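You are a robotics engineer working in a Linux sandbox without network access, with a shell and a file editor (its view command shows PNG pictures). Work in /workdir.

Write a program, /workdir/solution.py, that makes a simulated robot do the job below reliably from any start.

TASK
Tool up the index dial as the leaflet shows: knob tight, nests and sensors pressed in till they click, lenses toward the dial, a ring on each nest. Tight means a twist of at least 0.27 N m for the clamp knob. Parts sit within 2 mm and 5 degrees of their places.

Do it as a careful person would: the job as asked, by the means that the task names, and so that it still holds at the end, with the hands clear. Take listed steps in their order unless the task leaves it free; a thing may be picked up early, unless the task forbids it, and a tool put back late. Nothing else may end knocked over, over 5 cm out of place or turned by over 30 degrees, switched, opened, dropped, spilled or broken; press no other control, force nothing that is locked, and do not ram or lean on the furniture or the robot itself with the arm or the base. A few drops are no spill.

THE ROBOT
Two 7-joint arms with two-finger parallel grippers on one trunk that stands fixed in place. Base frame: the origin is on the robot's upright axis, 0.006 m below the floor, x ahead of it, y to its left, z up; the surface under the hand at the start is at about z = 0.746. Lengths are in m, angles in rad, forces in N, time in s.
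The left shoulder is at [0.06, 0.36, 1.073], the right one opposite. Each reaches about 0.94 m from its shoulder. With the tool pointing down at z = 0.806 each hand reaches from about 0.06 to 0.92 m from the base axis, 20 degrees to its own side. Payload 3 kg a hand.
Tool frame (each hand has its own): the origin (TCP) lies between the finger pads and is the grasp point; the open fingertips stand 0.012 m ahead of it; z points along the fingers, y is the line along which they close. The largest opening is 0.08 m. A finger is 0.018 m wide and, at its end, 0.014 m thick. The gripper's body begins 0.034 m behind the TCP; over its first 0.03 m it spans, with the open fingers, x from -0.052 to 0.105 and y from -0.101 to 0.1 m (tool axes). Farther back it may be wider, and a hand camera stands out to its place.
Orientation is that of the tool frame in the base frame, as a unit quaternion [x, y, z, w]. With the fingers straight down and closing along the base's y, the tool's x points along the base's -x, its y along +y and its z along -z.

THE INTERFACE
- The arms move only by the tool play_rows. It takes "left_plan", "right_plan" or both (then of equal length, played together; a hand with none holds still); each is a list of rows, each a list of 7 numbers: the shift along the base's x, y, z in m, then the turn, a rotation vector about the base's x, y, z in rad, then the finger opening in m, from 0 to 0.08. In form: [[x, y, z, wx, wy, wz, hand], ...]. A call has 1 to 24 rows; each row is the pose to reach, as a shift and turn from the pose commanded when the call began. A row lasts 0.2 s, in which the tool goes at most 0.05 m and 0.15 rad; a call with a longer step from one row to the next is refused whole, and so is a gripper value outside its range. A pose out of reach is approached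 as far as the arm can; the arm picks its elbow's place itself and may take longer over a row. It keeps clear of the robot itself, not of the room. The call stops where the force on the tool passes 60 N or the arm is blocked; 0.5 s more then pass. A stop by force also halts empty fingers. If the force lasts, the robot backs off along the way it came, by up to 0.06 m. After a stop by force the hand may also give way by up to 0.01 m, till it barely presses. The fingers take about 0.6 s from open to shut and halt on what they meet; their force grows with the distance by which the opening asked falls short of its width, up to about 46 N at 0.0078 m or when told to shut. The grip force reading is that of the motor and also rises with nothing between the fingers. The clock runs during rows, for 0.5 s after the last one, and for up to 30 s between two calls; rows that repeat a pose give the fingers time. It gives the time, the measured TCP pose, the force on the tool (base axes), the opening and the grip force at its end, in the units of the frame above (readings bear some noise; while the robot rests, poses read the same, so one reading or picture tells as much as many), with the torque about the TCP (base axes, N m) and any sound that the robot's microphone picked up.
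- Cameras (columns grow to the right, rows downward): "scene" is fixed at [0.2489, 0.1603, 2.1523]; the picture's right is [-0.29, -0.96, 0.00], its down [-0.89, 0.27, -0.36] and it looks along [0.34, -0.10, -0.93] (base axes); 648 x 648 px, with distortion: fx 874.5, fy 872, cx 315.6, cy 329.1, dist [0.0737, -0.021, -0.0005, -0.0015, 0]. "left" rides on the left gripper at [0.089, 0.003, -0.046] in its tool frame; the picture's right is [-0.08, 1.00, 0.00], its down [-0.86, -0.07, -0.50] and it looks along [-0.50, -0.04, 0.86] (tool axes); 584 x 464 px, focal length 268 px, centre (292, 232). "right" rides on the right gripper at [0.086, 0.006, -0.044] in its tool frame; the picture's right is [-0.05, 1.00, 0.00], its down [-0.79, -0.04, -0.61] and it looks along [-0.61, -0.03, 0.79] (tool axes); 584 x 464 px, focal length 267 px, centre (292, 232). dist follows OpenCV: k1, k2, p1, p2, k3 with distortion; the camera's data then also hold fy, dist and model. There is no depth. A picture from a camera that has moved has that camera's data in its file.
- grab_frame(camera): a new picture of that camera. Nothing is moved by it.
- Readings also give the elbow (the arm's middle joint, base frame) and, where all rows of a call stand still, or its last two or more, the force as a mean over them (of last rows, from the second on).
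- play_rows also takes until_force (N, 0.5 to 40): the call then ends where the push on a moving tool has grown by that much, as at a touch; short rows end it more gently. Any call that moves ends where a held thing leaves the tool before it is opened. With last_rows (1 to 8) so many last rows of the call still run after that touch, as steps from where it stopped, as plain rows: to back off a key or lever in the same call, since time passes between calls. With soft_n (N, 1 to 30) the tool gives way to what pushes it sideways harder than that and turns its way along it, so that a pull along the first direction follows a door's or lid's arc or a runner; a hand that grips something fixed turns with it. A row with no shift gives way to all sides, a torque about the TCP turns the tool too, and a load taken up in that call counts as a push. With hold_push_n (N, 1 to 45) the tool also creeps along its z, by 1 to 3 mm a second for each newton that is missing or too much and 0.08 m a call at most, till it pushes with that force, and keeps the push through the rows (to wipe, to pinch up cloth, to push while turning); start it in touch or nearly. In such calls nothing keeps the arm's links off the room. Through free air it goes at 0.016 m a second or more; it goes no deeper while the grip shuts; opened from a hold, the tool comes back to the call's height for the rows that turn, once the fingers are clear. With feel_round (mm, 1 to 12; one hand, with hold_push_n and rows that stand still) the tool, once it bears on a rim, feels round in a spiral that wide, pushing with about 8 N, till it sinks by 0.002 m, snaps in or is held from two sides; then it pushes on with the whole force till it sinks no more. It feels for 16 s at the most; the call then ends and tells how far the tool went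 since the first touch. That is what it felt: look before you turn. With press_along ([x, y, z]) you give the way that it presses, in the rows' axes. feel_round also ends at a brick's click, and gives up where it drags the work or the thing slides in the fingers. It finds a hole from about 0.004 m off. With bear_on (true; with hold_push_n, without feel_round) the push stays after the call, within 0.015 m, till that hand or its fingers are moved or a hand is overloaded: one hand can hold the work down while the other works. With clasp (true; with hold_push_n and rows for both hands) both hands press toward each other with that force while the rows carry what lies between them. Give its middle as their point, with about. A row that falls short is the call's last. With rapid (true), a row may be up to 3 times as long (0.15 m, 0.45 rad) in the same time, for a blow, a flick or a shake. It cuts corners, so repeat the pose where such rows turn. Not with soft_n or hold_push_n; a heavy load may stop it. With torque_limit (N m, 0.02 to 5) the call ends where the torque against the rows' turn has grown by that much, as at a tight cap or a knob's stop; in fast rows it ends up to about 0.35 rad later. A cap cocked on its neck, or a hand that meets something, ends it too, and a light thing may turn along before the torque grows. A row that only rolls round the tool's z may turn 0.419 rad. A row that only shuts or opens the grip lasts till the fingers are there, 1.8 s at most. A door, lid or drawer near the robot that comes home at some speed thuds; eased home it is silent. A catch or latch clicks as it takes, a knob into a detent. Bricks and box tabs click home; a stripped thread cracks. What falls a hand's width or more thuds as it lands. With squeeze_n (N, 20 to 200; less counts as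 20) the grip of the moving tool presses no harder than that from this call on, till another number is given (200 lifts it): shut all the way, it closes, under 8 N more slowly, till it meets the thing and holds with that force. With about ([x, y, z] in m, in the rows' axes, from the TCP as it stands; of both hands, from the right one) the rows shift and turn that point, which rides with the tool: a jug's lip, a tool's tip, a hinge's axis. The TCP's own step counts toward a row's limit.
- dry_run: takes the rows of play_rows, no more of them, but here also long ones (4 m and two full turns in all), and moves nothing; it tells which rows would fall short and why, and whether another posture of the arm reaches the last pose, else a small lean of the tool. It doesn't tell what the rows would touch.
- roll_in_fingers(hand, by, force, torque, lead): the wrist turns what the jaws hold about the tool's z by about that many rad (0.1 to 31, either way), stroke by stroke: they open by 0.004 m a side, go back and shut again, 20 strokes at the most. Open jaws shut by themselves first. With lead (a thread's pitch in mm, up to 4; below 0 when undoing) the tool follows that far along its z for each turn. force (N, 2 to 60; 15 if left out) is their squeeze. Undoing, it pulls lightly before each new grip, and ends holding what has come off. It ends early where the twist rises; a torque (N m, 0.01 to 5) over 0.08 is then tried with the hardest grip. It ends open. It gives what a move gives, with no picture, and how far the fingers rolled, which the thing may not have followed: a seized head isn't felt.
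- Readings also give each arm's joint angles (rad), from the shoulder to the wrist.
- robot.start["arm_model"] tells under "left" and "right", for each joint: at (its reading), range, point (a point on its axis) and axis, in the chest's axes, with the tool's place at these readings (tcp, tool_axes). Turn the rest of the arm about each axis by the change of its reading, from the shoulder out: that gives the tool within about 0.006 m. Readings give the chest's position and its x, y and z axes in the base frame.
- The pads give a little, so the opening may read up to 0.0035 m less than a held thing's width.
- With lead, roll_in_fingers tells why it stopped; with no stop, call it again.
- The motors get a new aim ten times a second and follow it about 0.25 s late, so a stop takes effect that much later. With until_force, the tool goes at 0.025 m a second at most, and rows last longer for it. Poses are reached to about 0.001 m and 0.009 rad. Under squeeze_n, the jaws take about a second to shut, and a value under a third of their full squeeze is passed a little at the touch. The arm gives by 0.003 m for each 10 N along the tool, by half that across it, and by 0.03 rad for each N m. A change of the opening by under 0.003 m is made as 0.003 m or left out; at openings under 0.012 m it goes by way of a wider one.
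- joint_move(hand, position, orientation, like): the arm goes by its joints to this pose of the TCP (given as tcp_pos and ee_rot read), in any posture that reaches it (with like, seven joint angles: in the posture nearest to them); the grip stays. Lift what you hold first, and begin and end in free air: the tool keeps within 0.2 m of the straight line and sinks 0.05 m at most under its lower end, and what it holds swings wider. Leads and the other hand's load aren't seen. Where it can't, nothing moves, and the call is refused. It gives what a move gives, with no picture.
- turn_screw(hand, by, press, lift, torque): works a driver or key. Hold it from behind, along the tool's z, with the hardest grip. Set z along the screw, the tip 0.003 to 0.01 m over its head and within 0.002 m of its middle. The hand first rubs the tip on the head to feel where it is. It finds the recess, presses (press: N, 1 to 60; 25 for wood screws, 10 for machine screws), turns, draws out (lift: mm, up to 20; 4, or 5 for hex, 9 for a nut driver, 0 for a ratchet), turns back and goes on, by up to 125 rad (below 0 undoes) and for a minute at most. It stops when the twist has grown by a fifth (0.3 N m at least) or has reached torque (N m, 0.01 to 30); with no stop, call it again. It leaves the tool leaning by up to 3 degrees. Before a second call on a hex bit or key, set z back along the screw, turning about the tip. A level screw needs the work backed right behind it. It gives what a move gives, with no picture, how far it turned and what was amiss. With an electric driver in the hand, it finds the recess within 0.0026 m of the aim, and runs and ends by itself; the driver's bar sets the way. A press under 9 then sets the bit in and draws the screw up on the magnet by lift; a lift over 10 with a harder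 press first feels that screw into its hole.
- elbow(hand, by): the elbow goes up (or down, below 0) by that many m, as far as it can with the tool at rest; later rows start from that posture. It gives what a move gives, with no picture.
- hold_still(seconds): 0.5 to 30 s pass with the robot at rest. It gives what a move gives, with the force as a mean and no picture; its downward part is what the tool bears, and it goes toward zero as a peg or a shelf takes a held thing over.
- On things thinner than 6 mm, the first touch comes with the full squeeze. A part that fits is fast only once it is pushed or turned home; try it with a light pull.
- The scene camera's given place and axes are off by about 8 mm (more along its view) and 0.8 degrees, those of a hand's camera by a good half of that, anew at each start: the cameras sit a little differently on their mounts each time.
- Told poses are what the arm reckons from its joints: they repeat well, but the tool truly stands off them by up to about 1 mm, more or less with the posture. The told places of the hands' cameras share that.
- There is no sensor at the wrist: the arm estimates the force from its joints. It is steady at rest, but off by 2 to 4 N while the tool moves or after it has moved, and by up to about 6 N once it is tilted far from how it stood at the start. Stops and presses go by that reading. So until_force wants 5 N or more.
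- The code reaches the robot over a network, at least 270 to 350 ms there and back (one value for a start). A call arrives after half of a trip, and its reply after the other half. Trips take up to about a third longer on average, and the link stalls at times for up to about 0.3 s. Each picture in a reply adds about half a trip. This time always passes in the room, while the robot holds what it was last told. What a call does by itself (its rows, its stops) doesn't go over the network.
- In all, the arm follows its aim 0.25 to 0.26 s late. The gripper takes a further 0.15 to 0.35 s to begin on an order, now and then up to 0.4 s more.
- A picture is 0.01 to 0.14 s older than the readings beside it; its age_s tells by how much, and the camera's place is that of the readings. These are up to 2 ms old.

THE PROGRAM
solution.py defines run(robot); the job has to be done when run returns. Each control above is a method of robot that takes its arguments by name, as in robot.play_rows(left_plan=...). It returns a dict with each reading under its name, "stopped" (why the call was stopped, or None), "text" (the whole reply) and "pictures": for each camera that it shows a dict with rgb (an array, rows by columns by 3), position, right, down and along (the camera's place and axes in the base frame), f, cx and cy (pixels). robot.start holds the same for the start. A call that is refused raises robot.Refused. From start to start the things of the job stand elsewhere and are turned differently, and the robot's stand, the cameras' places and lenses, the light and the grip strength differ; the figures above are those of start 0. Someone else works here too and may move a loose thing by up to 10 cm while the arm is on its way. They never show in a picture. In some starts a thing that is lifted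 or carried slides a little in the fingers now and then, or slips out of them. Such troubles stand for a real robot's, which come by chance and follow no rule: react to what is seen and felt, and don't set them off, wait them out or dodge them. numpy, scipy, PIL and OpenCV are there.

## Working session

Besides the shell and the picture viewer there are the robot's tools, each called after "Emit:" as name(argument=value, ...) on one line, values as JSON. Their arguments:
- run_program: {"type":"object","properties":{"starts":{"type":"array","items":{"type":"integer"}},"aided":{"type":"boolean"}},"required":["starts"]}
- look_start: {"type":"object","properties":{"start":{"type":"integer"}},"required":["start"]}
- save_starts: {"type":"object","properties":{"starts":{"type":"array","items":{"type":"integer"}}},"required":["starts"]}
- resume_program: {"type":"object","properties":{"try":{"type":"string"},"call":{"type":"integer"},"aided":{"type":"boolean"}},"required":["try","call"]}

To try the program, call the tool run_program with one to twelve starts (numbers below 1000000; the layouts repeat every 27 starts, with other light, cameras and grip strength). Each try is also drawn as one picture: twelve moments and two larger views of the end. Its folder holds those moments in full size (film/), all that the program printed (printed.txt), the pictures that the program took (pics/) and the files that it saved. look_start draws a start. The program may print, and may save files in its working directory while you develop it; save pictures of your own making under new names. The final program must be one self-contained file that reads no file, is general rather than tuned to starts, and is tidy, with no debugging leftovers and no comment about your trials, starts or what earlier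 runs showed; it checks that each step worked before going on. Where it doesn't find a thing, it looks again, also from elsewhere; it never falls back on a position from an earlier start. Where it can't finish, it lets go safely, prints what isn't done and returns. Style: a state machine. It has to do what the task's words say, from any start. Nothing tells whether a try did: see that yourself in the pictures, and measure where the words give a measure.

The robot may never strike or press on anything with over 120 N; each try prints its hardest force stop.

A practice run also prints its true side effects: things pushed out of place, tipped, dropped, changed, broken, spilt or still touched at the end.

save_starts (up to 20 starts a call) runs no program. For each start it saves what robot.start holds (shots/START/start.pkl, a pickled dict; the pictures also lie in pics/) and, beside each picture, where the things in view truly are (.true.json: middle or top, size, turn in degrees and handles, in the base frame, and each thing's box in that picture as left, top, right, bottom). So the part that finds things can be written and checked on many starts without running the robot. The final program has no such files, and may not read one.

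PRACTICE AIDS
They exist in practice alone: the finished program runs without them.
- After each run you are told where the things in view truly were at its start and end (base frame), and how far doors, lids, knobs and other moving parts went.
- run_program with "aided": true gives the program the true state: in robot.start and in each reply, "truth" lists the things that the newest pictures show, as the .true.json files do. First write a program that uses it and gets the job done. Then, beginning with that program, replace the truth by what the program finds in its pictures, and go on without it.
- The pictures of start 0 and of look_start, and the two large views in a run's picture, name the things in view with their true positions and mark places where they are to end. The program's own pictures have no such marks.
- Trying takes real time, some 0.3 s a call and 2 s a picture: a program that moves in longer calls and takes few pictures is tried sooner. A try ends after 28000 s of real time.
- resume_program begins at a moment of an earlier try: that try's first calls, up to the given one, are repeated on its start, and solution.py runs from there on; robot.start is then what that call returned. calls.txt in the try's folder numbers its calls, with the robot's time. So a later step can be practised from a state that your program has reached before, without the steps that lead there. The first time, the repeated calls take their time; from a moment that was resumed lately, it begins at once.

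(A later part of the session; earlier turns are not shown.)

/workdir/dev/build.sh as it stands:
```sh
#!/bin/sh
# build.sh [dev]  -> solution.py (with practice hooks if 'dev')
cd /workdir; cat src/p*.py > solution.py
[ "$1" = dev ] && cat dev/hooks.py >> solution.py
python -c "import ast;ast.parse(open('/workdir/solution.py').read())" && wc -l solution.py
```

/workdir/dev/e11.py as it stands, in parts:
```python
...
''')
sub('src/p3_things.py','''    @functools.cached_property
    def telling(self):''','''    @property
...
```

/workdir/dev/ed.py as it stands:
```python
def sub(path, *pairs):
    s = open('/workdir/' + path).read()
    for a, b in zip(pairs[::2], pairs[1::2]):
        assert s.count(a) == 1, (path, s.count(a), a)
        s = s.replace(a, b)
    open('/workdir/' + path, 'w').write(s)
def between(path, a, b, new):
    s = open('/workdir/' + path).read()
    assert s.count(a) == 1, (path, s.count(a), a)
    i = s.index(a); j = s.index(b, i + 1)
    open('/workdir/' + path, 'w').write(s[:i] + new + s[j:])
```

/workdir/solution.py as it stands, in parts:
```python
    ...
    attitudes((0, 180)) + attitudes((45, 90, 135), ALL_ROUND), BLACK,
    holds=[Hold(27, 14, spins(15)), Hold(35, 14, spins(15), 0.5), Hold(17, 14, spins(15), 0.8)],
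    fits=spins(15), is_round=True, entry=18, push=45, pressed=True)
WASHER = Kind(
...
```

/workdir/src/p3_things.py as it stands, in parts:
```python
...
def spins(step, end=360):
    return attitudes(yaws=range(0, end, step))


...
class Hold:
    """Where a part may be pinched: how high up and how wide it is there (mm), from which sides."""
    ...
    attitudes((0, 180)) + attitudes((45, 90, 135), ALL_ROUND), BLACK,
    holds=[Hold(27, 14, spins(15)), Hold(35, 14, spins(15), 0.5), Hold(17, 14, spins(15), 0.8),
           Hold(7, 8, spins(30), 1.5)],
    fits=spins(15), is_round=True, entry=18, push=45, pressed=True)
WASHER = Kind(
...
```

```bash
cd /workdir/dev && pkill -f t47.py; python - <<'EOF'
from ed import *
sub('src/p3_things.py','''    holds=[Hold(27, 14, spins(15)), Hold(35, 14, spins(15), 0.5), Hold(17, 14, spins(15), 0.8),
           Hold(7, 8, spins(30), 1.5)],
''','''    holds=[Hold(27, 14, spins(15)), Hold(35, 14, spins(15), 0.5), Hold(17, 14, spins(15), 0.8)],
''')
EOF
./build.sh dev; (nohup python t47.py "[(s,3) for s in range(54,81)]" > ../data/t47_3.txt 2>&1 &) ; cat ../src/p1_geometry.py ../src/p2_shapes.py
```

```text
2405 solution.py
import collections
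import contextlib
import copy
import functools
import itertools
import operator
from dataclasses import dataclass

import cv2
import numpy as np
from scipy.optimize import least_squares
from scipy.spatial.transform import Rotation

# ---------------------------------------------------------------------------
# Poses: 4 x 4 matrices, in metres
# ---------------------------------------------------------------------------

X, Y, Z = np.eye(3)
MM = 0.001
DEG = np.pi / 180
FINGERS_DOWN = np.diag([-1.0, 1.0, -1.0, 1.0])
norm = np.linalg.norm
inv = np.linalg.inv


def pose_of(position=(0, 0, 0), turn=(0, 0, 0)):
    """The pose at a position, turned by a rotation vector."""
    pose = np.eye(4)
    pose[:3, :3] = cv2.Rodrigues(np.array(turn, float))[0]
    pose[:3, 3] = position
    return pose


def frame_of(position, x_axis, y_axis):
    pose = pose_of(position)
    pose[:3, :3] = np.c_[x_axis, y_axis, np.cross(x_axis, y_axis)]
    return pose


def turn_by(axis, angle):
    return pose_of(turn=np.asarray(axis) * angle)


def shifted(pose, by):
    return pose_of(by) @ pose


def put_at(pose, position):
    return shifted(pose, position - pose[:3, 3])


def moved(pose, shift, turn):
    """A pose that is shifted, and turned about its own origin."""
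    return put_at(pose_of(turn=turn) @ pose, pose[:3, 3] + shift)


def turn_between(first, second):
    """The rotation vector that takes the first pose's axes to the second's."""
    return Rotation.from_matrix(second[:3, :3] @ first[:3, :3].T).as_rotvec()


def swing(first, second):
    """The shortest rotation vector that takes one unit vector to another."""
    axis = np.cross(first, second)
    angle = np.arctan2(norm(axis), first @ second)
    return unit(axis) * angle if norm(axis) > 1e-9 else X * angle


def carry(pose, points):
    return points @ pose[:3, :3].T + pose[:3, 3]


def unit(vectors):
    return vectors / (norm(vectors, axis=-1, keepdims=True) + 1e-12)


def dot(first, second):
    return (first * second).sum(-1)


def wrap(angle):
    return (angle + np.pi) % (2 * np.pi) - np.pi


def bearing(vector):
    return np.arctan2(vector[1], vector[0])


def heading(angle):
    return np.array([np.cos(angle), np.sin(angle), 0.0])


def tilt_of(pose):
    return np.arccos(np.clip(pose[2, 2], -1, 1))


def eye_pose(position, yaw, pitch):
    """A hand camera that faces along yaw, raised from straight down by pitch."""
    along = heading(yaw) * np.sin(pitch) - Z * np.cos(pitch)
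    right = heading(yaw + np.pi / 2)
    return frame_of(position, right, np.cross(along, right))


# ---------------------------------------------------------------------------
# Shapes, built from prisms whose sizes are given in millimetres
# ---------------------------------------------------------------------------

METAL, GREY, BLACK, YELLOW, WHITE, LENS, TABLE = range(7)


def circle(radius, x=0, y=0, lobes=0):
    """A round outline, with five lobes if these are given a height."""
    count = int(np.clip(radius * 2.6, 16, 60))
    angles = np.arange(count) * 2 * np.pi / count
    radii = radius + lobes * np.cos(5 * angles)
    return np.c_[x + radii * np.cos(angles), y + radii * np.sin(angles)]


def rectangle(length, width, x=0, y=0):
    return np.array([[-1, -1], [1, -1], [1, 1], [-1, 1]]) * [length / 2, width / 2] + [x, y]


def spread(first, last, spacing):
    """The middles of equal steps from the first value to the last."""
    count = max(1, round(norm(last - first) / spacing))
    return np.linspace(first, last, 2 * count + 1)[1::2]


class Prism:
    """Points on a prism's edges and faces, and the planes that bound it.

    An edge point bears the normals of the two faces that meet there.
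    Holes are (radius, x, y) and go right through.
    """

    def __init__(self, outline, low, high, shade=METAL, bevel=1.0, holes=(), turn=(0, 0, 0)):
        spacing = np.clip(np.ptp(outline, axis=0).max() / 12, 2.5, 6)
        corners = np.c_[outline, np.zeros(len(outline))]
        following = np.roll(corners, -1, axis=0)
        normals = unit(np.cross(following - corners, Z))
        heights = spread(low, high, spacing)
        ends = ((low, -Z), (high, Z))
        edges, skin = [], []
        for first, last, normal, before in zip(corners, following, normals, np.roll(normals, 1, 0)):
            edges += [(first + Z * z, before, normal) for z in heights]
            for point in spread(first, last, spacing):
                edges += [(point + Z * z, face, normal) for z, face in ends]
                skin += [(point + Z * z, normal) for z in heights]
        for radius, x, y in holes:
            for outward in map(heading, np.arange(0, 360, 15 if radius > 6 else 30) * DEG):
                edges += [(outward * radius + [x, y, z], face, -outward) for z, face in ends]
        grid = [spread(column.min(), column.max(), spacing) for column in outline.T]
        for x, y in itertools.product(*grid):
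            inside = cv2.pointPolygonTest(outline.astype(np.float32), (x, y), True) > 1
            if inside and all(np.hypot(x - a, y - b) > radius + 1 for radius, a, b in holes):
                skin += [([x, y, z], face) for z, face in ends]

        hull = cv2.convexHull(outline[::max(1, len(outline) // 12)].astype(np.float32))[:, 0]
        hull = np.c_[hull, np.zeros(len(hull))]
        planes = list(zip(hull, unit(np.cross(np.roll(hull, -1, axis=0) - hull, Z))))
        planes += [(Z * z, face) for z, face in ends]

        axes = pose_of(turn=turn)[:3, :3]
        self.edges, self.skin, self.planes = (np.array(a) @ axes.T for a in (edges, skin, planes))
        for table in (self.edges, self.skin, self.planes):
            table[:, 0] *= MM
        self.corners = np.r_[corners + Z * low, corners + Z * high] @ axes.T * MM
        self.shade, self.bevel = shade, bevel * MM


class Shape:
    """Prisms that together make up a thing."""

    def __init__(self, *prisms):
        planes = np.concatenate([prism.planes for prism in prisms])
        self.normals = planes[:, 1]
        self.offsets = (planes[:, 0] * planes[:, 1]).sum(1)
        self.firsts = np.cumsum([0] + [len(prism.planes) for prism in prisms[:-1]])
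        self.edges = np.concatenate([prism.edges for prism in prisms])
        self.edge_shades = np.concatenate([[prism.shade] * len(prism.edges) for prism in prisms])
        self.bevels = np.concatenate([[prism.bevel] * len(prism.edges) for prism in prisms])
        skin = np.concatenate([prism.skin for prism in prisms])
        shades = np.concatenate([[prism.shade] * len(prism.skin) for prism in prisms])
        bare = self.distance(skin[:, 0] + skin[:, 1] * 0.1 * MM) > 0
        self.skin, self.skin_shades = skin[bare], shades[bare]
        self.points = np.r_[self.edges[:, 0], self.skin[:, 0]]
        self.corners = np.concatenate([prism.corners for prism in prisms])
        self.middle = (self.points.min(0) + self.points.max(0)) / 2
        self.radius = norm(self.points - self.middle, axis=1).max()

    def distance(self, points):
        """How far points lie outside the shape, at the least."""
        heights = points @ self.normals.T - self.offsets
        return np.maximum.reduceat(heights, self.firsts, axis=1).min(1)

    def hides(self, eye, points, margin):
        """Which points the shape, grown by a margin, hides from the eye."""
        slopes = (points - eye) @ self.normals.T + 1e-12
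        crossings = (self.offsets + margin - self.normals @ eye) / slopes
        enter = np.maximum.reduceat(np.where(slopes < 0, crossings, 0), self.firsts, axis=1)
        leave = np.minimum.reduceat(np.where(slopes > 0, crossings, 1), self.firsts, axis=1)
        return (enter < leave).any(1)

    def edges_seen(self, eye):
        """The edge points that show: place, direction, outward direction and shade."""
        points, first, second = self.edges.transpose(1, 0, 2)
        facing = np.einsum('nij,nj->ni', self.edges[:, 1:], unit(eye - points))
        outline = facing.prod(1) < 0
        bend = 1 - (first * second).sum(1)
        shown = outline | ((facing.min(1) > 0.15) & (bend > 0.5))
        shown[shown] = ~self.hides(eye, points[shown], -0.2 * MM)
        between = unit(first * abs(facing[:, 1:]) + second * abs(facing[:, :1]))
        between[~outline] = unit(first + second)[~outline]
        points = points + (between - first - second) * (self.bevels * (bend > 0.5))[:, None]
        shades = np.where(outline, self.edge_shades, METAL)
        return points[shown], unit(np.cross(first, second))[shown], between[shown], shades[shown]

    def skin_seen(self, eye):
        """The points on faces that show, with their shades and how squarely they face the eye."""
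        facing = (self.skin[:, 1] * unit(eye - self.skin[:, 0])).sum(1)
        shown = (facing > 0.1) & (self.skin_shades != METAL)
        shown[shown] = ~self.hides(eye, self.skin[shown, 0], -0.2 * MM)
        return self.skin[shown, 0], self.skin_shades[shown], facing[shown]
```

```bash
cd /workdir && cat src/p4_views.py src/p5_bench.py
```

```text
# ---------------------------------------------------------------------------
# Pictures of the hand cameras
# ---------------------------------------------------------------------------

SHADE_TINTS = np.zeros((7, 3))
SHADE_TINTS[[BLACK, YELLOW, WHITE]] = (-1, -1, -1), (1, 0.3, -1), (1, 1, 1)


def told_pose(picture):
    axes = np.c_[picture['right'], picture['down'], picture['along']]
    return pose_of(picture['position'], Rotation.from_matrix(axes).as_rotvec())


def sample(image, pixels):
    """The image's values at pixel positions of any layout."""
    flat = pixels.reshape(-1, 2).astype(np.float32)
    rows = np.resize(flat, (len(flat) // 256 + 1, 256, 2))
    values = cv2.remap(image, rows, None, cv2.INTER_LINEAR).reshape(-1, *image.shape[2:])
    return values[:len(flat)].reshape(pixels.shape[:-1] + image.shape[2:])


def ramp(values, zero, one):
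    return np.clip((values - zero) / (one - zero), 0, 1)


def in_sight(eye, points, things):
    """Which points none of the things hides from an eye."""
    shown = np.ones(len(points), bool)
    for thing in things:
        towards = thing.middle - eye
        along = unit(points - eye) @ towards
        near = shown & (towards @ towards - along ** 2 < thing.shape.radius ** 2)
        if near.any():
            back = inv(thing.pose)
            source, local = carry(back, eye), carry(back, points[near])
            shown[near] = ~thing.shape.hides(source, local + unit(source - local) * 2 * MM, 0.7 * MM)
    return shown


class Camera:
    """A hand camera: its told place on the tool, how far it sits off that, and its colour cast."""

    def __init__(self, tool, picture):
        self.mount = inv(tool) @ told_pose(picture)
        self.error = np.eye(4)
        self.gain, self.table_blue = np.ones(3), 0.4


class View:
    """One picture, with the place it was taken from."""

    def __init__(self, camera, picture, gap):
        self.camera, self.told = camera, told_pose(picture)
        self.pose = self.told @ camera.error
        self.focal = picture['f']
        self.centre = np.array([picture['cx'], picture['cy']]) - 0.5
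        self.rgb = np.ascontiguousarray(picture['rgb'], np.uint8)
        self.smooth = cv2.GaussianBlur(self.rgb.astype(np.float32), (0, 0), 0.7)
        self.hand = hand_in_picture(gap)

    @property
    def eye(self):
        return self.pose[:3, 3]

    @property
    def tool(self):
        return self.pose @ inv(self.camera.mount @ self.camera.error)

    def clear(self):
        """1 where the picture shows the room, 0 where it shows the hand."""
        height, width = self.rgb.shape[:2]
        pixels = np.stack(np.meshgrid(np.arange(2, width, 4), np.arange(2, height, 4)), -1)
        rays = np.dstack([(pixels - self.centre) / self.focal, np.ones(pixels.shape[:2])])
        lens = self.camera.mount @ self.camera.error
        hidden = self.hand.hides(lens[:3, 3], carry(lens, rays.reshape(-1, 3)), 2.5 * MM)
        return cv2.resize(np.float32(~hidden).reshape(pixels.shape[:2]), (width, height))

    def shades(self):
        """For each shade, how much each pixel looks like it (0 to 255)."""
        red, green, blue = np.log((self.smooth + 3) * self.camera.gain).transpose(2, 0, 1)
        light = (red + green + blue) / 3
        bluish = ramp((blue - red) / self.camera.table_blue, 0.35, 0.65)
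        yellow = ramp(np.minimum(red, green) - blue, 0.2, 0.4)
        black = ramp(light + 0.35 * bluish, 0, -0.3) * (1 - yellow)
        white = ramp(light, 0.15, 0.4) * (1 - yellow) * (1 - bluish)
        table = bluish * (1 - black)
        grey = (1 - bluish) * (1 - black) * (1 - yellow)
        return np.uint8(255 * np.array([1 - yellow, grey, black, yellow, white, 1 - yellow, table]))

    def shade_at(self, points, shades):
        """How much the picture has the given shades where it shows these points."""
        height, width = self.rgb.shape[:2]
        pixels = np.clip(self.project(points), 0, [width - 1, height - 1])
        pixels[..., 1] += shades * height
        return sample(self.shades.reshape(-1, width), pixels) / 255

    def depth(self, points):
        return (points - self.eye) @ self.pose[:3, 2]

    def project(self, points):
        local = (points - self.eye) @ self.pose[:3, :3]
        return local[..., :2] / np.maximum(local[..., 2:], 1e-3) * self.focal + self.centre

    def shows(self, points, others=()):
        """Which points are in the picture and not behind the fingers or other things."""
        framed = (abs(self.project(points) - self.centre) < self.centre - 4).all(1)
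        hand = Thing(Kind('hand', self.hand), self.tool)
        return framed & in_sight(self.eye, points, [hand, *others])

    def edges_of(self, thing, others):
        """A thing's edge points in this view: place, direction, way across and shade."""
        points, along, outward, shades = thing.shape.edges_seen(carry(inv(thing.pose), self.eye))
        axes = thing.pose[:3, :3]
        points, along = carry(thing.pose, points), along @ axes.T
        across = unit(np.cross(along, points - self.eye))
        across *= np.sign((across * (outward @ axes.T)).sum(1))[:, None]
        shown = self.shows(points, others)
        return points[shown], along[shown], across[shown], shades[shown]

    def match_edges(self, thing, others, reach, shift):
        """Looks across each edge point, moved by a shift, for the picture's edge.

        Gives the points, their ways across, how far off the picture's edges lie,
        how clear these are (0 to 1) and the scatter to be expected.
        """
        points, along, across, shades = self.edges_of(thing, others)
        if len(points) == 0:
            return points, across, *np.zeros((3, 0))
        pixels = self.project(points + shift)
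        tangent = unit(self.project(points + shift + along * MM) - pixels)
        normal = tangent[:, ::-1] * [1, -1]
        scale = ((self.project(points + shift + across * MM) - pixels) * normal).sum(1) / MM
        normal, scale = normal * np.sign(scale)[:, None], abs(scale)
        count = int(np.clip(reach * np.median(scale), 2, 25)) + 2
        steps = np.arange(-count, count + 1.0)
        strips = sample(self.smooth, pixels[:, None, None] + normal[:, None, None] * steps[:, None]
                        + tangent[:, None, None] * np.array([-1.0, 0, 1])[:, None, None])
        profile = strips.mean(1)
        slope = profile[:, 2:] - profile[:, :-2]
        strength = norm(slope, axis=2)
        peak, before, after = strength[:, 1:-1], strength[:, :-2], strength[:, 2:]
        offsets = steps[2:-2] + (after - before) / np.maximum(4 * peak - 2 * (before + after), 1e-6)
        askew = norm(strips[:, 2] - strips[:, 0], axis=2)[:, 2:-2]
        contrast = np.maximum(peak - askew, 0) / (8 + 0.1 * profile[:, 2:-2].mean(2))
        wrong_way = np.einsum('nsc,nc->ns', slope[:, 1:-1], SHADE_TINTS[shades]) > 0
        contrast *= np.where(wrong_way, 0.15, 1) * ((peak >= before) & (peak > after))
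        merit = np.sqrt(contrast) * np.exp(-(steps[2:-2] / (count - 1)) ** 2)
        best = np.arange(len(points)), merit.argmax(1)
        clarity = contrast[best] ** 2 / (1 + contrast[best] ** 2)
        offsets = np.where(clarity > 0, offsets[best], 0) / scale
        return points, across, offsets, clarity, np.hypot(0.5 / scale, 0.3 * MM)


def support_of(offsets, clarity, scatter):
    """How well the picture's edges bear out edge points (0 to 1)."""
    return clarity * np.exp(-(offsets / scatter) ** 2 / 4)


def fit_poses(freedoms, views, others, reaches=(4, 3, 2, 1.2), frame=np.eye(4)):
    """Moves things so that their edges lie on those in the views.

    Freedoms tell for each thing how far it may well be off along (mm) and about (degrees)
    a frame's axes, reaches how far (mm) each round looks. The first view's place is taken as
    told, the others may be a little off. Gives each thing's share of edge points found.
    """
    things = list(freedoms)
    firsts = [(thing.pose, thing.middle) for thing in things]
    spreads = np.r_[(np.array(list(freedoms.values())) * np.repeat([MM, DEG], 3)).ravel(),
                    np.zeros(3), np.full(3 * len(views) - 3, 0.6 * MM)]
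    axes = np.kron(np.eye(len(spreads) // 3), frame[:3, :3])
    prior = axes / (spreads + 1e-6) ** 2 @ axes.T
    shifts = np.zeros((len(views), 3))
    for reach in np.array(reaches) * MM:
        found = []
        for (i, thing), (j, view) in itertools.product(enumerate(things), enumerate(views)):
            points, across, *match = view.match_edges(
                thing, others + things[:i] + things[i + 1:], reach, shifts[j])
            slopes = np.zeros((len(points), len(spreads) // 3, 3))
            slopes[:, 2 * i] = slopes[:, 2 * len(things) + j] = across
            slopes[:, 2 * i + 1] = np.cross(points - thing.middle, across)
            found.append((np.full(len(points), i), slopes.reshape(-1, len(spreads)), *match))
        owners, slopes, offsets, clarity, scatter = map(np.concatenate, zip(*found))
        gone = np.r_[np.ravel([(thing.middle - middle, turn_between(pose, thing.pose))
                               for thing, (pose, middle) in zip(things, firsts)]), shifts.ravel()]
        step = np.zeros(len(spreads))
        for width in (0.8, 0.5, 0.3, 0.2):
            misses = (offsets - slopes @ step) / np.hypot(width * reach, scatter)
            weighted = slopes.T * (0.1 * clarity / scatter ** 2 / (1 + misses ** 2) ** 2)
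            step = np.linalg.solve(weighted @ slopes + prior, weighted @ offsets - prior @ gone)
        for thing, (shift, turn) in zip(things, step[:6 * len(things)].reshape(-1, 2, 3)):
            thing.pose = pose_of(thing.middle + shift, turn) @ shifted(thing.pose, -thing.middle)
        shifts += step[6 * len(things):].reshape(-1, 3)
    support = support_of(offsets - slopes @ step, clarity, scatter)
    return [support[owners == i].sum() / ((owners == i).sum() + 5) for i in range(len(things))]


def fit_pose(thing, views, others, freedom, *more, **options):
    return fit_poses({thing: freedom}, views, others, *more, **options)[0] if views else 0.0


def tcp_seen_by(camera, views):
    """Where the TCP lies in a camera's frame, from the open pads in its views."""
    own = [view for view in views if view.camera is camera]
    blend = copy.copy(own[0])
    blend.smooth = np.mean([view.smooth for view in own], axis=0)
    blend.pose, blend.hand = camera.mount @ camera.error, Shape(PALM)
    pads = Thing(PADS, np.eye(4))
    fit_pose(pads, [blend], [], (3, 3, 3, 0, 0, 0), (2.5, 1.5, 1))
    return carry(inv(blend.pose), pads.pose[:3, 3])


def calibrate(cameras, views):
    """Finds how the cameras truly sit, from the pads and from features that views share."""
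    finder, matcher = cv2.SIFT_create(1200, contrastThreshold=0.015), cv2.BFMatcher()
    rays, looks = [], []
    for view in views:
        marks, look = finder.detectAndCompute(cv2.cvtColor(view.rgb, cv2.COLOR_RGB2GRAY), None)
        pixels = np.array([mark.pt for mark in marks]) - 0.25
        rays.append(np.c_[(pixels - view.centre) / view.focal, np.ones(len(marks))])
        looks.append(np.sqrt(look / look.sum(1, keepdims=True)))
    matches = [((i, j), (rays[i][best.queryIdx], rays[j][best.trainIdx]))
               for i, j in itertools.combinations(range(len(views)), 2)
               if norm(views[i].eye - views[j].eye) > 0.03
               for best, second in matcher.knnMatch(looks[i], looks[j], k=2)
               if best.distance < 0.7 * second.distance]
    pairs, sights = map(np.array, zip(*matches))
    focal = np.mean([view.focal for view in views])

    def adopt(errors):
        for camera, error in zip(cameras, errors.reshape(-1, 2, 3)):
            camera.error = pose_of(*error)
        for view in views:
            view.pose = view.told @ view.camera.error

    def misses(errors):
        adopt(errors)
        poses = np.array([view.pose for view in views])[pairs]
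        eyes, axes = poses[..., :3, 3], poses[..., :3, :3]
        lines = np.einsum('npij,npj->npi', axes, sights)
        planes = np.cross((eyes[:, 1] - eyes[:, 0])[:, None], lines[:, ::-1])
        slopes = np.einsum('npi,npij->npj', planes, axes[..., :2])
        return focal * (planes[:, 0] * lines[:, 0]).sum(1) / norm(slopes, axis=(1, 2))

    def all_misses(errors):
        feature_misses = misses(errors)
        pad_misses = [carry(c.mount @ c.error, tcp) / MM for c, tcp in zip(cameras, tcps)]
        return np.r_[feature_misses, np.repeat(pad_misses, 60), errors * 30]

    errors, tcps = np.zeros(6 * len(cameras)), []
    for limit, scatter in ((15, 4), (8, 1.5), (4, 0.5)):
        keep = (abs(misses(errors)) < limit) & (norm(sights[:, 0] - sights[:, 1], axis=1) > 0.015)
        pairs, sights = pairs[keep], sights[keep]
        errors = least_squares(all_misses, errors, loss='cauchy', f_scale=scatter, x_scale=0.01).x
        adopt(errors)
        tcps = [tcp_seen_by(camera, views) for camera in cameras if scatter < 2]


# ---------------------------------------------------------------------------
# What stands where on the table
# ---------------------------------------------------------------------------

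CELL = 3 * MM
CELLS = np.stack(np.broadcast_arrays(*np.ogrid[0.05:1.15:CELL, -0.99:0.99:CELL], 0), axis=-1)
TABLE_HEIGHTS = np.arange(0.72, 0.77, 0.004)
SHELF_HEIGHTS = np.array([0, 11, 24, 48, 70, 92]) * MM
BELIEVED, SURE = 0.25, 0.36


class Trouble(Exception):
    """A step didn't work."""


def from_above(view, image, height):
    """An image laid on the level plane at a height, and where that plane is seen."""
    plane = np.c_[Y * CELL, X * CELL, CELLS[0, 0] + Z * height - view.eye]
    lens = np.array([[view.focal, 0, view.centre[0]], [0, view.focal, view.centre[1]], Z])
    laid, seen = (cv2.warpPerspective(source, lens @ view.pose[:3, :3].T @ plane,
                                      CELLS.shape[1::-1], flags=cv2.WARP_INVERSE_MAP | 1)
                  for source in (image, view.clear))
    ahead = CELLS @ view.pose[:3, 2] + view.depth(Z * height) > 0.03
    return laid, cv2.erode(np.uint8(ahead & (seen > 0.99)), None) > 0


def edge_map(views, height):
    """The edges that the views agree on at a height, as complex numbers of twice their angle."""
    return edges_at_level(tuple(views), 2 * round(height / 2, 3))


@functools.lru_cache(30)
def edges_at_level(views, height):
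    total, count = 0, 2
    for view in views:
        image, seen = from_above(view, view.smooth, height)
        slope = cv2.Sobel(image, cv2.CV_32F, 0, 1) + 1j * cv2.Sobel(image, cv2.CV_32F, 1, 0)
        edges = (slope ** 2).sum(2)
        total, count = total + seen * edges / (abs(edges) + 80 ** 2), count + seen
    return np.complex64(total / count)


def votes(grid, points, weights):
    """For each cell, the weighted sum of the grid's values at these offsets from it."""
    offsets = np.round(points[:, :2] / CELL).astype(int)
    border = abs(offsets).max()
    padded, (rows, columns) = np.pad(grid, border), grid.shape
    return sum(padded[i:i + rows, j:j + columns] * weight
               for (i, j), weight in zip(offsets + border, weights.astype(grid.dtype))).real


def footprints(things):
    """1 in the cells that lie under these things, 0 elsewhere."""
    grid = np.zeros(CELLS.shape[:2], np.float32)
    for thing in things:
        cells = np.int32(np.round((thing.points - CELLS[0, 0])[:, 1::-1] / CELL))
        cv2.fillConvexPoly(grid, cv2.convexHull(cells.copy()), 1)
    return grid


def best_views(views, point, others, count):
    """The nearest views that show a place."""
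    cloud = point + np.r_[np.eye(3), -np.eye(3)[:2]] * 0.01
    shares = [view.shows(cloud, others).mean() / norm(view.eye - point) for view in views]
    return [views[i] for i in np.argsort(shares)[::-1][:count] if shares[i] > 0]


def colour_match(thing, views, others, shifts=np.zeros((1, 3))):
    """For each shift of a thing: how right its faces' shades are, and how they end at its outline."""
    faces, weights, outlines = [], [], []
    for view in views:
        points, shades, facing = thing.shape.skin_seen(carry(inv(thing.pose), view.eye))
        points = carry(thing.pose, points)
        faces.append(view.shade_at(points + shifts[:, None], shades))
        weights.append(facing * view.shows(points, others))
        points, _, across, shades = view.edges_of(thing, others)
        points, across, shades = (values[shades != METAL] for values in (points, across, shades))
        inside, outside = (view.shade_at(points + across * step + shifts[:, None], shades)
                           for step in (-2.5 * MM, 2.5 * MM))
        outlines.append(inside - outside)
    faces, weights, outlines = np.hstack(faces), np.hstack(weights), np.hstack(outlines)
    return faces @ weights / (weights.sum() + 1), outlines.sum(1) / (outlines.shape[1] + 5)


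def tell_twins_apart(thing, views, others):
    """Turns a part the way round in which its details, such as pins and lens, agree best."""
    def agreement(pose):
        total, weights = np.full((2, 7), [[2.0], [1.0]]), np.full((2, 7), 4.0)
        for view in views:
            nearness = (0.2 / view.depth(thing.middle)) ** 2
            points, shades, facing = thing.shape.skin_seen(carry(inv(pose), view.eye))
            points = carry(pose, points)
            weight = nearness * facing * view.shows(points, others)
            total[0] += np.bincount(shades, weight * view.shade_at(points, shades), 7)
            weights[0] += np.bincount(shades, weight, 7)
            *_, shades = view.edges_of(thing.at(pose), others)
            *_, offsets, clarity, scatter = view.match_edges(thing.at(pose), others, 1.2 * MM, 0)
            total[1] += nearness * np.bincount(shades, support_of(offsets, clarity, scatter), 7)
            weights[1] += nearness * np.bincount(shades, minlength=7)
        faces, edges = (total / weights).sum(1)
        return faces + 2.5 * edges

    if thing.kind.twins:
        thing.pose = max([thing.pose, *(thing.pose @ thing.kind.twins)], key=agreement)


def stands_alone(part, others):
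    """Whether a part isn't just another one of its shade, seen twice."""
    return all(norm(part.middle - other.middle) > 0.012
               for other in others if other.kind.shade == part.kind.shade)


def settle(part):
    """Takes a part that is nearly level for level, and turns a round one's y axis level."""
    pose = part.pose
    if part.kind.either_way_up and pose[2, 2] < 0:
        pose = pose @ pose_of(2 * part.shape.middle[2] * Z, X * np.pi)
    if part.kind.is_round:
        pose = pose @ turn_by(Z, bearing(pose[2]))
    upward = max([*pose[:3, :3].T, *-pose[:3, :3].T], key=lambda axis: axis[2])
    if upward[2] > np.cos(5 * DEG):
        pose = pose_of(part.middle, swing(upward, Z)) @ shifted(pose, -part.middle)
    part.pose = pose


class Bench:
    """The table and the things that are known to be on it."""

    def __init__(self, cameras, views):
        self.things, self.doubts = [], []
        rim = np.array([heading(angle * DEG) for angle in range(0, 360, 6)])
        turns = (rim[:, 0] - 1j * rim[:, 1]) ** 2
        self.height = max(TABLE_HEIGHTS,
                          key=lambda z: votes(edge_map(views, z + 8 * MM), rim * 0.095, turns).max())
        for camera in cameras:
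            self.balance_colours(camera, [view for view in views if view.camera is camera])
        self.find_table(views)

    def find_table(self, views):
        """Finds where the table shows, and how far each cell lies from its edge."""
        self.bare = self.share_of(TABLE, views, self.height + 4 * MM, enough=1)
        patches, _ = cv2.findContours(cv2.erode(np.uint8(self.bare > 0.55), None, iterations=2),
                                      cv2.RETR_EXTERNAL, cv2.CHAIN_APPROX_SIMPLE)
        outline = cv2.convexHull(max(patches, key=cv2.contourArea))
        top = cv2.fillConvexPoly(np.zeros(self.bare.shape, np.uint8), outline, 1)
        self.inland = cv2.distanceTransform(top, cv2.DIST_L2, 3) * CELL

    def balance_colours(self, camera, views):
        """Takes the pads for grey and the table's brightness for the unit."""
        pads = np.array([(9, y, z) for y in (-46, -44, 44, 46) for z in range(-3, 8)]) * MM
        grey = np.mean([sample(view.smooth, view.project(carry(view.tool, pads)))
                        for view in views], axis=(0, 1)) + 3
        laid = [from_above(view, view.smooth, self.height) for view in views]
        colours = np.log((np.concatenate([image[seen][::7] for image, seen in laid]) + 3) / grey)
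        table = np.median(colours[colours[:, 2] - colours[:, 0] > 0.18], axis=0)
        camera.gain, camera.table_blue = 1 / grey / np.exp(table.mean()), table[2] - table[0]

    @staticmethod
    def share_of(shade, views, height, enough=3):
        """For each cell that enough views show, the share in which it has a shade at a height."""
        images, seen = zip(*(from_above(view, view.shades[shade], height) for view in views))
        total, count = np.sum(images, axis=0, where=seen), np.sum(seen, axis=0)
        return np.float32(total / 255 / (count + 0.3) * (count >= enough))

    def others(self, *but):
        return [thing for thing in self.things if thing not in but]

    def is_inland(self, point):
        cell = np.clip((point - CELLS[0, 0])[:2] / CELL, 0, np.array(self.inland.shape) - 1)
        return self.inland[tuple(cell.astype(int))] > 0.05

    def find_large(self, kind, views):
        """The likeliest place of a large thing, and the belief in it."""
        covered = (1 - self.bare) * (self.inland > 0) * (1 - footprints(self.things))
        guesses = []
        for attitude in kind.lies:
            pose = shifted(attitude, Z * (self.height - carry(attitude, kind.shape.points)[:, 2].min()))
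            points = carry(pose, kind.shape.edges[:, 0])
            faces = kind.shape.edges[:, 1:] @ attitude[:3, :3].T
            along = unit(np.cross(faces[:, 0], faces[:, 1]))
            rims = np.flatnonzero((abs(along[:, 2]) < 0.1) & (faces[..., 2].max(1) > 0.4)
                                  & (points[:, 2] < self.height + 0.066))
            rims = rims[::len(rims) // 60]
            score = votes(covered, points[::len(points) // 25] * 0.8, np.full(25, 0.02))
            for height in np.unique(points[rims, 2].round(4)):
                rim = rims[points[rims, 2].round(4) == height]
                turns = (along[rim, 1] + 1j * along[rim, 0]) ** 2 / len(rims)
                score += votes(edge_map(views, height), points[rim], turns)
            guesses.append((score.max(), shifted(pose, CELLS.reshape(-1, 3)[score.argmax()])))
        poses = [pose for _, pose in sorted(guesses, key=lambda guess: -guess[0])[:6]]
        poses += [shifted(thing.pose, Z * FLANGE * MM) @ spin for thing in self.things
                  if thing.kind is INDEXER and kind is PLATE for spin in spins(10, 180)]
        found = []
        for pose in poses:
            thing = Thing(kind, pose)
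            near = best_views(views, thing.middle, self.things, 8)
            found.append((fit_pose(thing, near, self.things, (9, 9, 3, 0, 0, 5), (7, 4, 2, 1.5)),
                          thing))
        return max(found, key=lambda pair: pair[0])

    def gaps(self, points, others):
        """How near each point lies to the table or the other things; below 0 inside them."""
        return np.min([points[:, 2] - self.height] + [
            thing.distance(points) for thing in others
            if norm(thing.middle - points[0]) < thing.shape.radius + 0.06], axis=0)

    def spots(self, kind, views):
        """Places where the views agree on a patch of a part's shade and size, the best first."""
        telling = kind.telling
        radius = norm(telling[:, :2], axis=1).max()
        wider = cv2.getStructuringElement(cv2.MORPH_ELLIPSE, (int(3 * radius / CELL) | 1,) * 2)
        alike = [thing for thing in self.things if kind.shade in thing.shape.skin_shades]
        unknown = 1 - 0.6 * cv2.dilate(footprints(alike), None, iterations=2)
        peaks = []
        for shelf in self.height + SHELF_HEIGHTS:
            for height in (7 * MM, telling[:, 2].mean()):
                share = self.share_of(kind.shade, views, shelf + height)
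                patch = cv2.GaussianBlur(share, (0, 0), 0.5 * radius / CELL)
                if kind is RING:
                    patch = votes(share, telling[::5], np.full(len(telling), 5 / len(telling)))
                patch = cv2.morphologyEx(patch, cv2.MORPH_TOPHAT, wider) * unknown
                tops = (patch == cv2.dilate(patch, None)) & (patch > 0.08) & (self.inland > 0)
                peaks += [(value, cell + Z * shelf, height)
                          for value, cell in zip(patch[tops], CELLS[tops])]
        spots = []
        for _, foot, height in sorted(peaks, key=lambda peak: -peak[0]):
            spot = foot + Z * height
            if (all(norm(spot - other) > 0.02 for other in spots)
                    and self.gaps(foot[None], self.things) < 0.015
                    and self.gaps(spot[None], self.things) > 0
                    and all(norm(spot - thing.middle) > 0.02 for thing in self.things
                            if thing.kind.shade != METAL)):
                spots.append(spot)
                yield spot

    def belief(self, thing, views, others, freedom=(5, 5, 5, 12, 12, 12)):
        """Fits a part to the views and tells how well it then agrees with them (0 to 1)."""
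        edges = fit_pose(thing, views, others, freedom)
        least_glare = sorted(views, key=lambda view: -colour_match(thing, [view], others)[0][0])
        faces, outline = colour_match(thing, least_glare[:max(3, len(views) - 2)], others)
        sunk = np.mean(self.gaps(carry(thing.pose, thing.kind.telling), others) < -2 * MM)
        resting = ramp(self.gaps(thing.points, others).min(), 12 * MM, 3 * MM) * ramp(sunk, 0.3, 0.08)
        return edges * np.sqrt(faces[0] * max(outline[0], 0)) * resting * stands_alone(thing, others)

    def locate(self, kind, spot, views, others):
        """The likeliest pose of a small part near a spot, and the belief in it."""
        others = [t for t in others if norm(t.middle - spot) < t.shape.radius + 0.12]
        views = best_views(views, spot, others, 7)
        if len(views) < 3:
            return 0, None
        shifts = np.array(list(itertools.product(np.arange(-8, 9, 4) * MM, repeat=3)))
        guesses = []
        for attitude in kind.lies:
            thing = Thing(kind, shifted(attitude, spot - carry(attitude, kind.telling.mean(0))))
            thing.pose[2, 3] += max(0, self.height + 8 * MM - thing.points[:, 2].min())
            scores = sum(colour_match(thing, views[:4], others, shifts))
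            thing.pose = shifted(thing.pose, shifts[scores.argmax()])
            guesses.append((scores.max(), thing))
        guesses[1:] = sorted(guesses[1:], key=lambda guess: -guess[0])[:len(guesses) // 8]
        belief, thing = max([(self.belief(thing, views, others), thing) for _, thing in guesses],
                            key=lambda pair: pair[0])
        if belief > BELIEVED / 2:
            tell_twins_apart(thing, views, others)
            belief = self.belief(thing, views, others)
            settle(thing)
        return belief, thing

    def missing(self, kind):
        return STOCK[kind] - sum(thing.kind is kind for thing in self.things)

    def is_complete(self):
        """Whether all parts of the job are known."""
        return not any(self.missing(kind) for kind in STOCK if kind.holds)

    def find_small(self, kind, views):
        """Adds the missing parts of a kind that the views show, the surest first."""
        unsure = []
        for spot in itertools.islice(self.spots(kind, views), 18 + 4 * self.missing(kind)):
            belief, thing = self.locate(kind, spot, views, self.things)
            if belief > SURE:
                self.things.append(thing)
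            elif thing:
                unsure.append((belief, thing))
            if not self.missing(kind):
                return
        for belief, thing in sorted(unsure, key=lambda pair: -pair[0])[:2 * self.missing(kind)]:
            if self.missing(kind) and stands_alone(thing, self.things):
                (self.things if belief > BELIEVED else self.doubts).append(thing)

    def still_there(self, thing, views):
        """Fits a thing anew to the views that show its place, and tells whether it is there."""
        others, seen = self.others(thing), thing.at(thing.pose)
        views = best_views(views, thing.middle, others, 7)
        if len(views) < 3:
            return True
        if thing.kind.shade == METAL:
            belief = fit_pose(seen, views, others, (3, 3, 1, 0, 0, 2))
        else:
            belief = self.belief(seen, views, others, (2, 2, 2, 4, 4, 4))
            settle(seen)
        thing.pose = seen.pose
        return belief > 0.7 * BELIEVED

    def take_stock(self, views, kinds, fixed=()):
        """Forgets the things that the views no longer show, and looks for those that are missing.

        The doubts are then the best guesses for the parts that are still missing.
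        """
        self.doubts = []
        self.things = [thing for thing in self.things
                       if thing in fixed or self.still_there(thing, views)]
        for kind in filter(self.missing, kinds):
            if kind.shade != METAL:
                self.find_small(kind, views)
            else:
                belief, thing = self.find_large(kind, views)
                self.things += [thing] if belief > BELIEVED else []
            self.height = next((thing.pose[2, 3] for thing in self.things if thing.kind is INDEXER),
                               self.height)
```

```bash
cd /workdir && awk 'length>100{print FILENAME":"FNR": "$0}' src/*.py; cat data/t47_3.txt
```

```text
src/p3_things.py:11:     PALM, Prism(np.array([(-31, -105), (31, -105), (19, -36), (-19, -36)]), -55, 55, turn=X * np.pi / 2),
src/p4_views.py:38:             shown[near] = ~thing.shape.hides(source, local + unit(source - local) * 2 * MM, 0.7 * MM)
src/p5_bench.py:71:     """For each shift of a thing: how right its faces' shades are, and how they end at its outline."""
src/p5_bench.py:136:                           key=lambda z: votes(edge_map(views, z + 8 * MM), rim * 0.095, turns).max())
src/p5_bench.py:179:             pose = shifted(attitude, Z * (self.height - carry(attitude, kind.shape.points)[:, 2].min()))
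src/p5_bench.py:244:         resting = ramp(self.gaps(thing.points, others).min(), 12 * MM, 3 * MM) * ramp(sunk, 0.3, 0.08)
src/p5_bench.py:245:         return edges * np.sqrt(faces[0] * max(outline[0], 0)) * resting * stands_alone(thing, others)
src/p6_arm.py:131:             rows = np.array([[*(pose - self.aim)[:3, 3], *turn_between(self.aim, pose), self.opening]
src/p6_arm.py:190:         """Goes in to an access's pose, with a second try after a touch. Tells whether it got there."""
src/p6_arm.py:221:         reply = self.robot.roll_in_fingers(hand=self.name, by=31, force=20, torque=TIGHT, lead=PITCH)
src/p7_planning.py:76:     """An arm picks a part, unless it holds it already, and brings it to a pose for the next step."""
src/p7_planning.py:130:         """The best way for the hand to reach round a part of a width and to get out, with its cost."""
src/p7_planning.py:168:             away = min(norm((pose - end)[:2, 3]) + 0.1 * norm(turn_between(pose, end)) for end in ends)
src/p7_planning.py:186:             hand = sum(self.crowding(thing.shape, tools[index], 0.012, 0.025) for thing in arm.things())
src/p7_planning.py:191:             np.arange(0, 360, 20) * DEG, np.arange(25, 71 if other.load else 56, 15) * DEG, (1, 1.25, 1.6)))).T
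src/p7_planning.py:348:         bounds = (give_costs[:, None] + (least + [grip.cost for grip in takes])[usable])[tuple(pairs.T)]
src/p7_planning.py:406:         costs = costs + effort(giver, goals @ give.pose, 95, 0.2) + effort(taker, goals @ take.pose, 95, 0.2)
src/p7_planning.py:411:         """Poses in these attitudes, on free spots of the table, at which an arm may leave the part."""
src/p7_planning.py:423:         spots, costs = CELLS[::5, ::5].reshape(-1, 3) + Z * self.bench.height, costs[::5, ::5].ravel()
src/p7_planning.py:488:         return cheapest([touches[arm][0] + 8 * norm(stroke) for arm, _, stroke in options], work_out)
src/p7_planning.py:491:         """The best way to the part's seat, with its cost: straight, by both hands or by the table."""
src/p8_job.py:36:         height = np.clip((part.pose - self.pose)[2, 3], 0, (self.kind.entry - self.kind.lead_in) * MM)
src/p8_job.py:37:         return part.kind is self.kind and is_near(part, shifted(self.pose_for(part), Z * height), 4, 8)
src/p8_job.py:136:                 options += [(cost + norm((tool - arm.aim)[:3, 3]), arm, tool)] if cost < np.inf else []
src/p8_job.py:166:         guesses = [part.at(shifted(arm.pose @ turn_by(Y, angle * DEG) @ squared @ arm.load_pose, -Z * drop))
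src/p8_job.py:167:                    for angle in (0, -15, 15, -30, 30) for drop in (0, 5 * MM)] + [part.at(part.pose)]
src/p8_job.py:168:         best = 1.15 * fit_pose(part, views, others, (1.2, 0.6, 0.8, 0.7, 1, 0.7), frame=arm.pose) + 0.03
src/p8_job.py:170:             share = fit_pose(guess, views, others, (4, 1.5, 4, 5, 10, 5), (6, 4, 3, 2, 1.2), frame=arm.pose)
src/p8_job.py:190:         """The small move that takes a seat from where it is known to be to where the views show it."""
src/p8_job.py:193:         hands = [thing for arm in self.arms if arm.load and len(views) > 1 for thing in arm.things()]
src/p8_job.py:203:         shares = np.array([fit_pose(trial, views, others, (0.7, 0.7, 1, 2, 2, 2)) for trial in trials])
src/p8_job.py:218:                 if any(norm((part.points - plate.middle)[:, :2], axis=1).min() < 0.097 for plate in plates):
src/p8_job.py:260:                 eye = eye_pose(nudge + [x, self.middle + y * arm.side, z], yaw * arm.side * DEG, pitch * DEG)
src/p8_job.py:327:         if not self.bench.still_there(self.part, self.look_round(self.part.middle, 0.17, 3, self.part)):
src/p8_job.py:339:             best = planner.carry_to(arm, self.part.pose[None], self.part.kind.most_lean, step, 0, best)
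```

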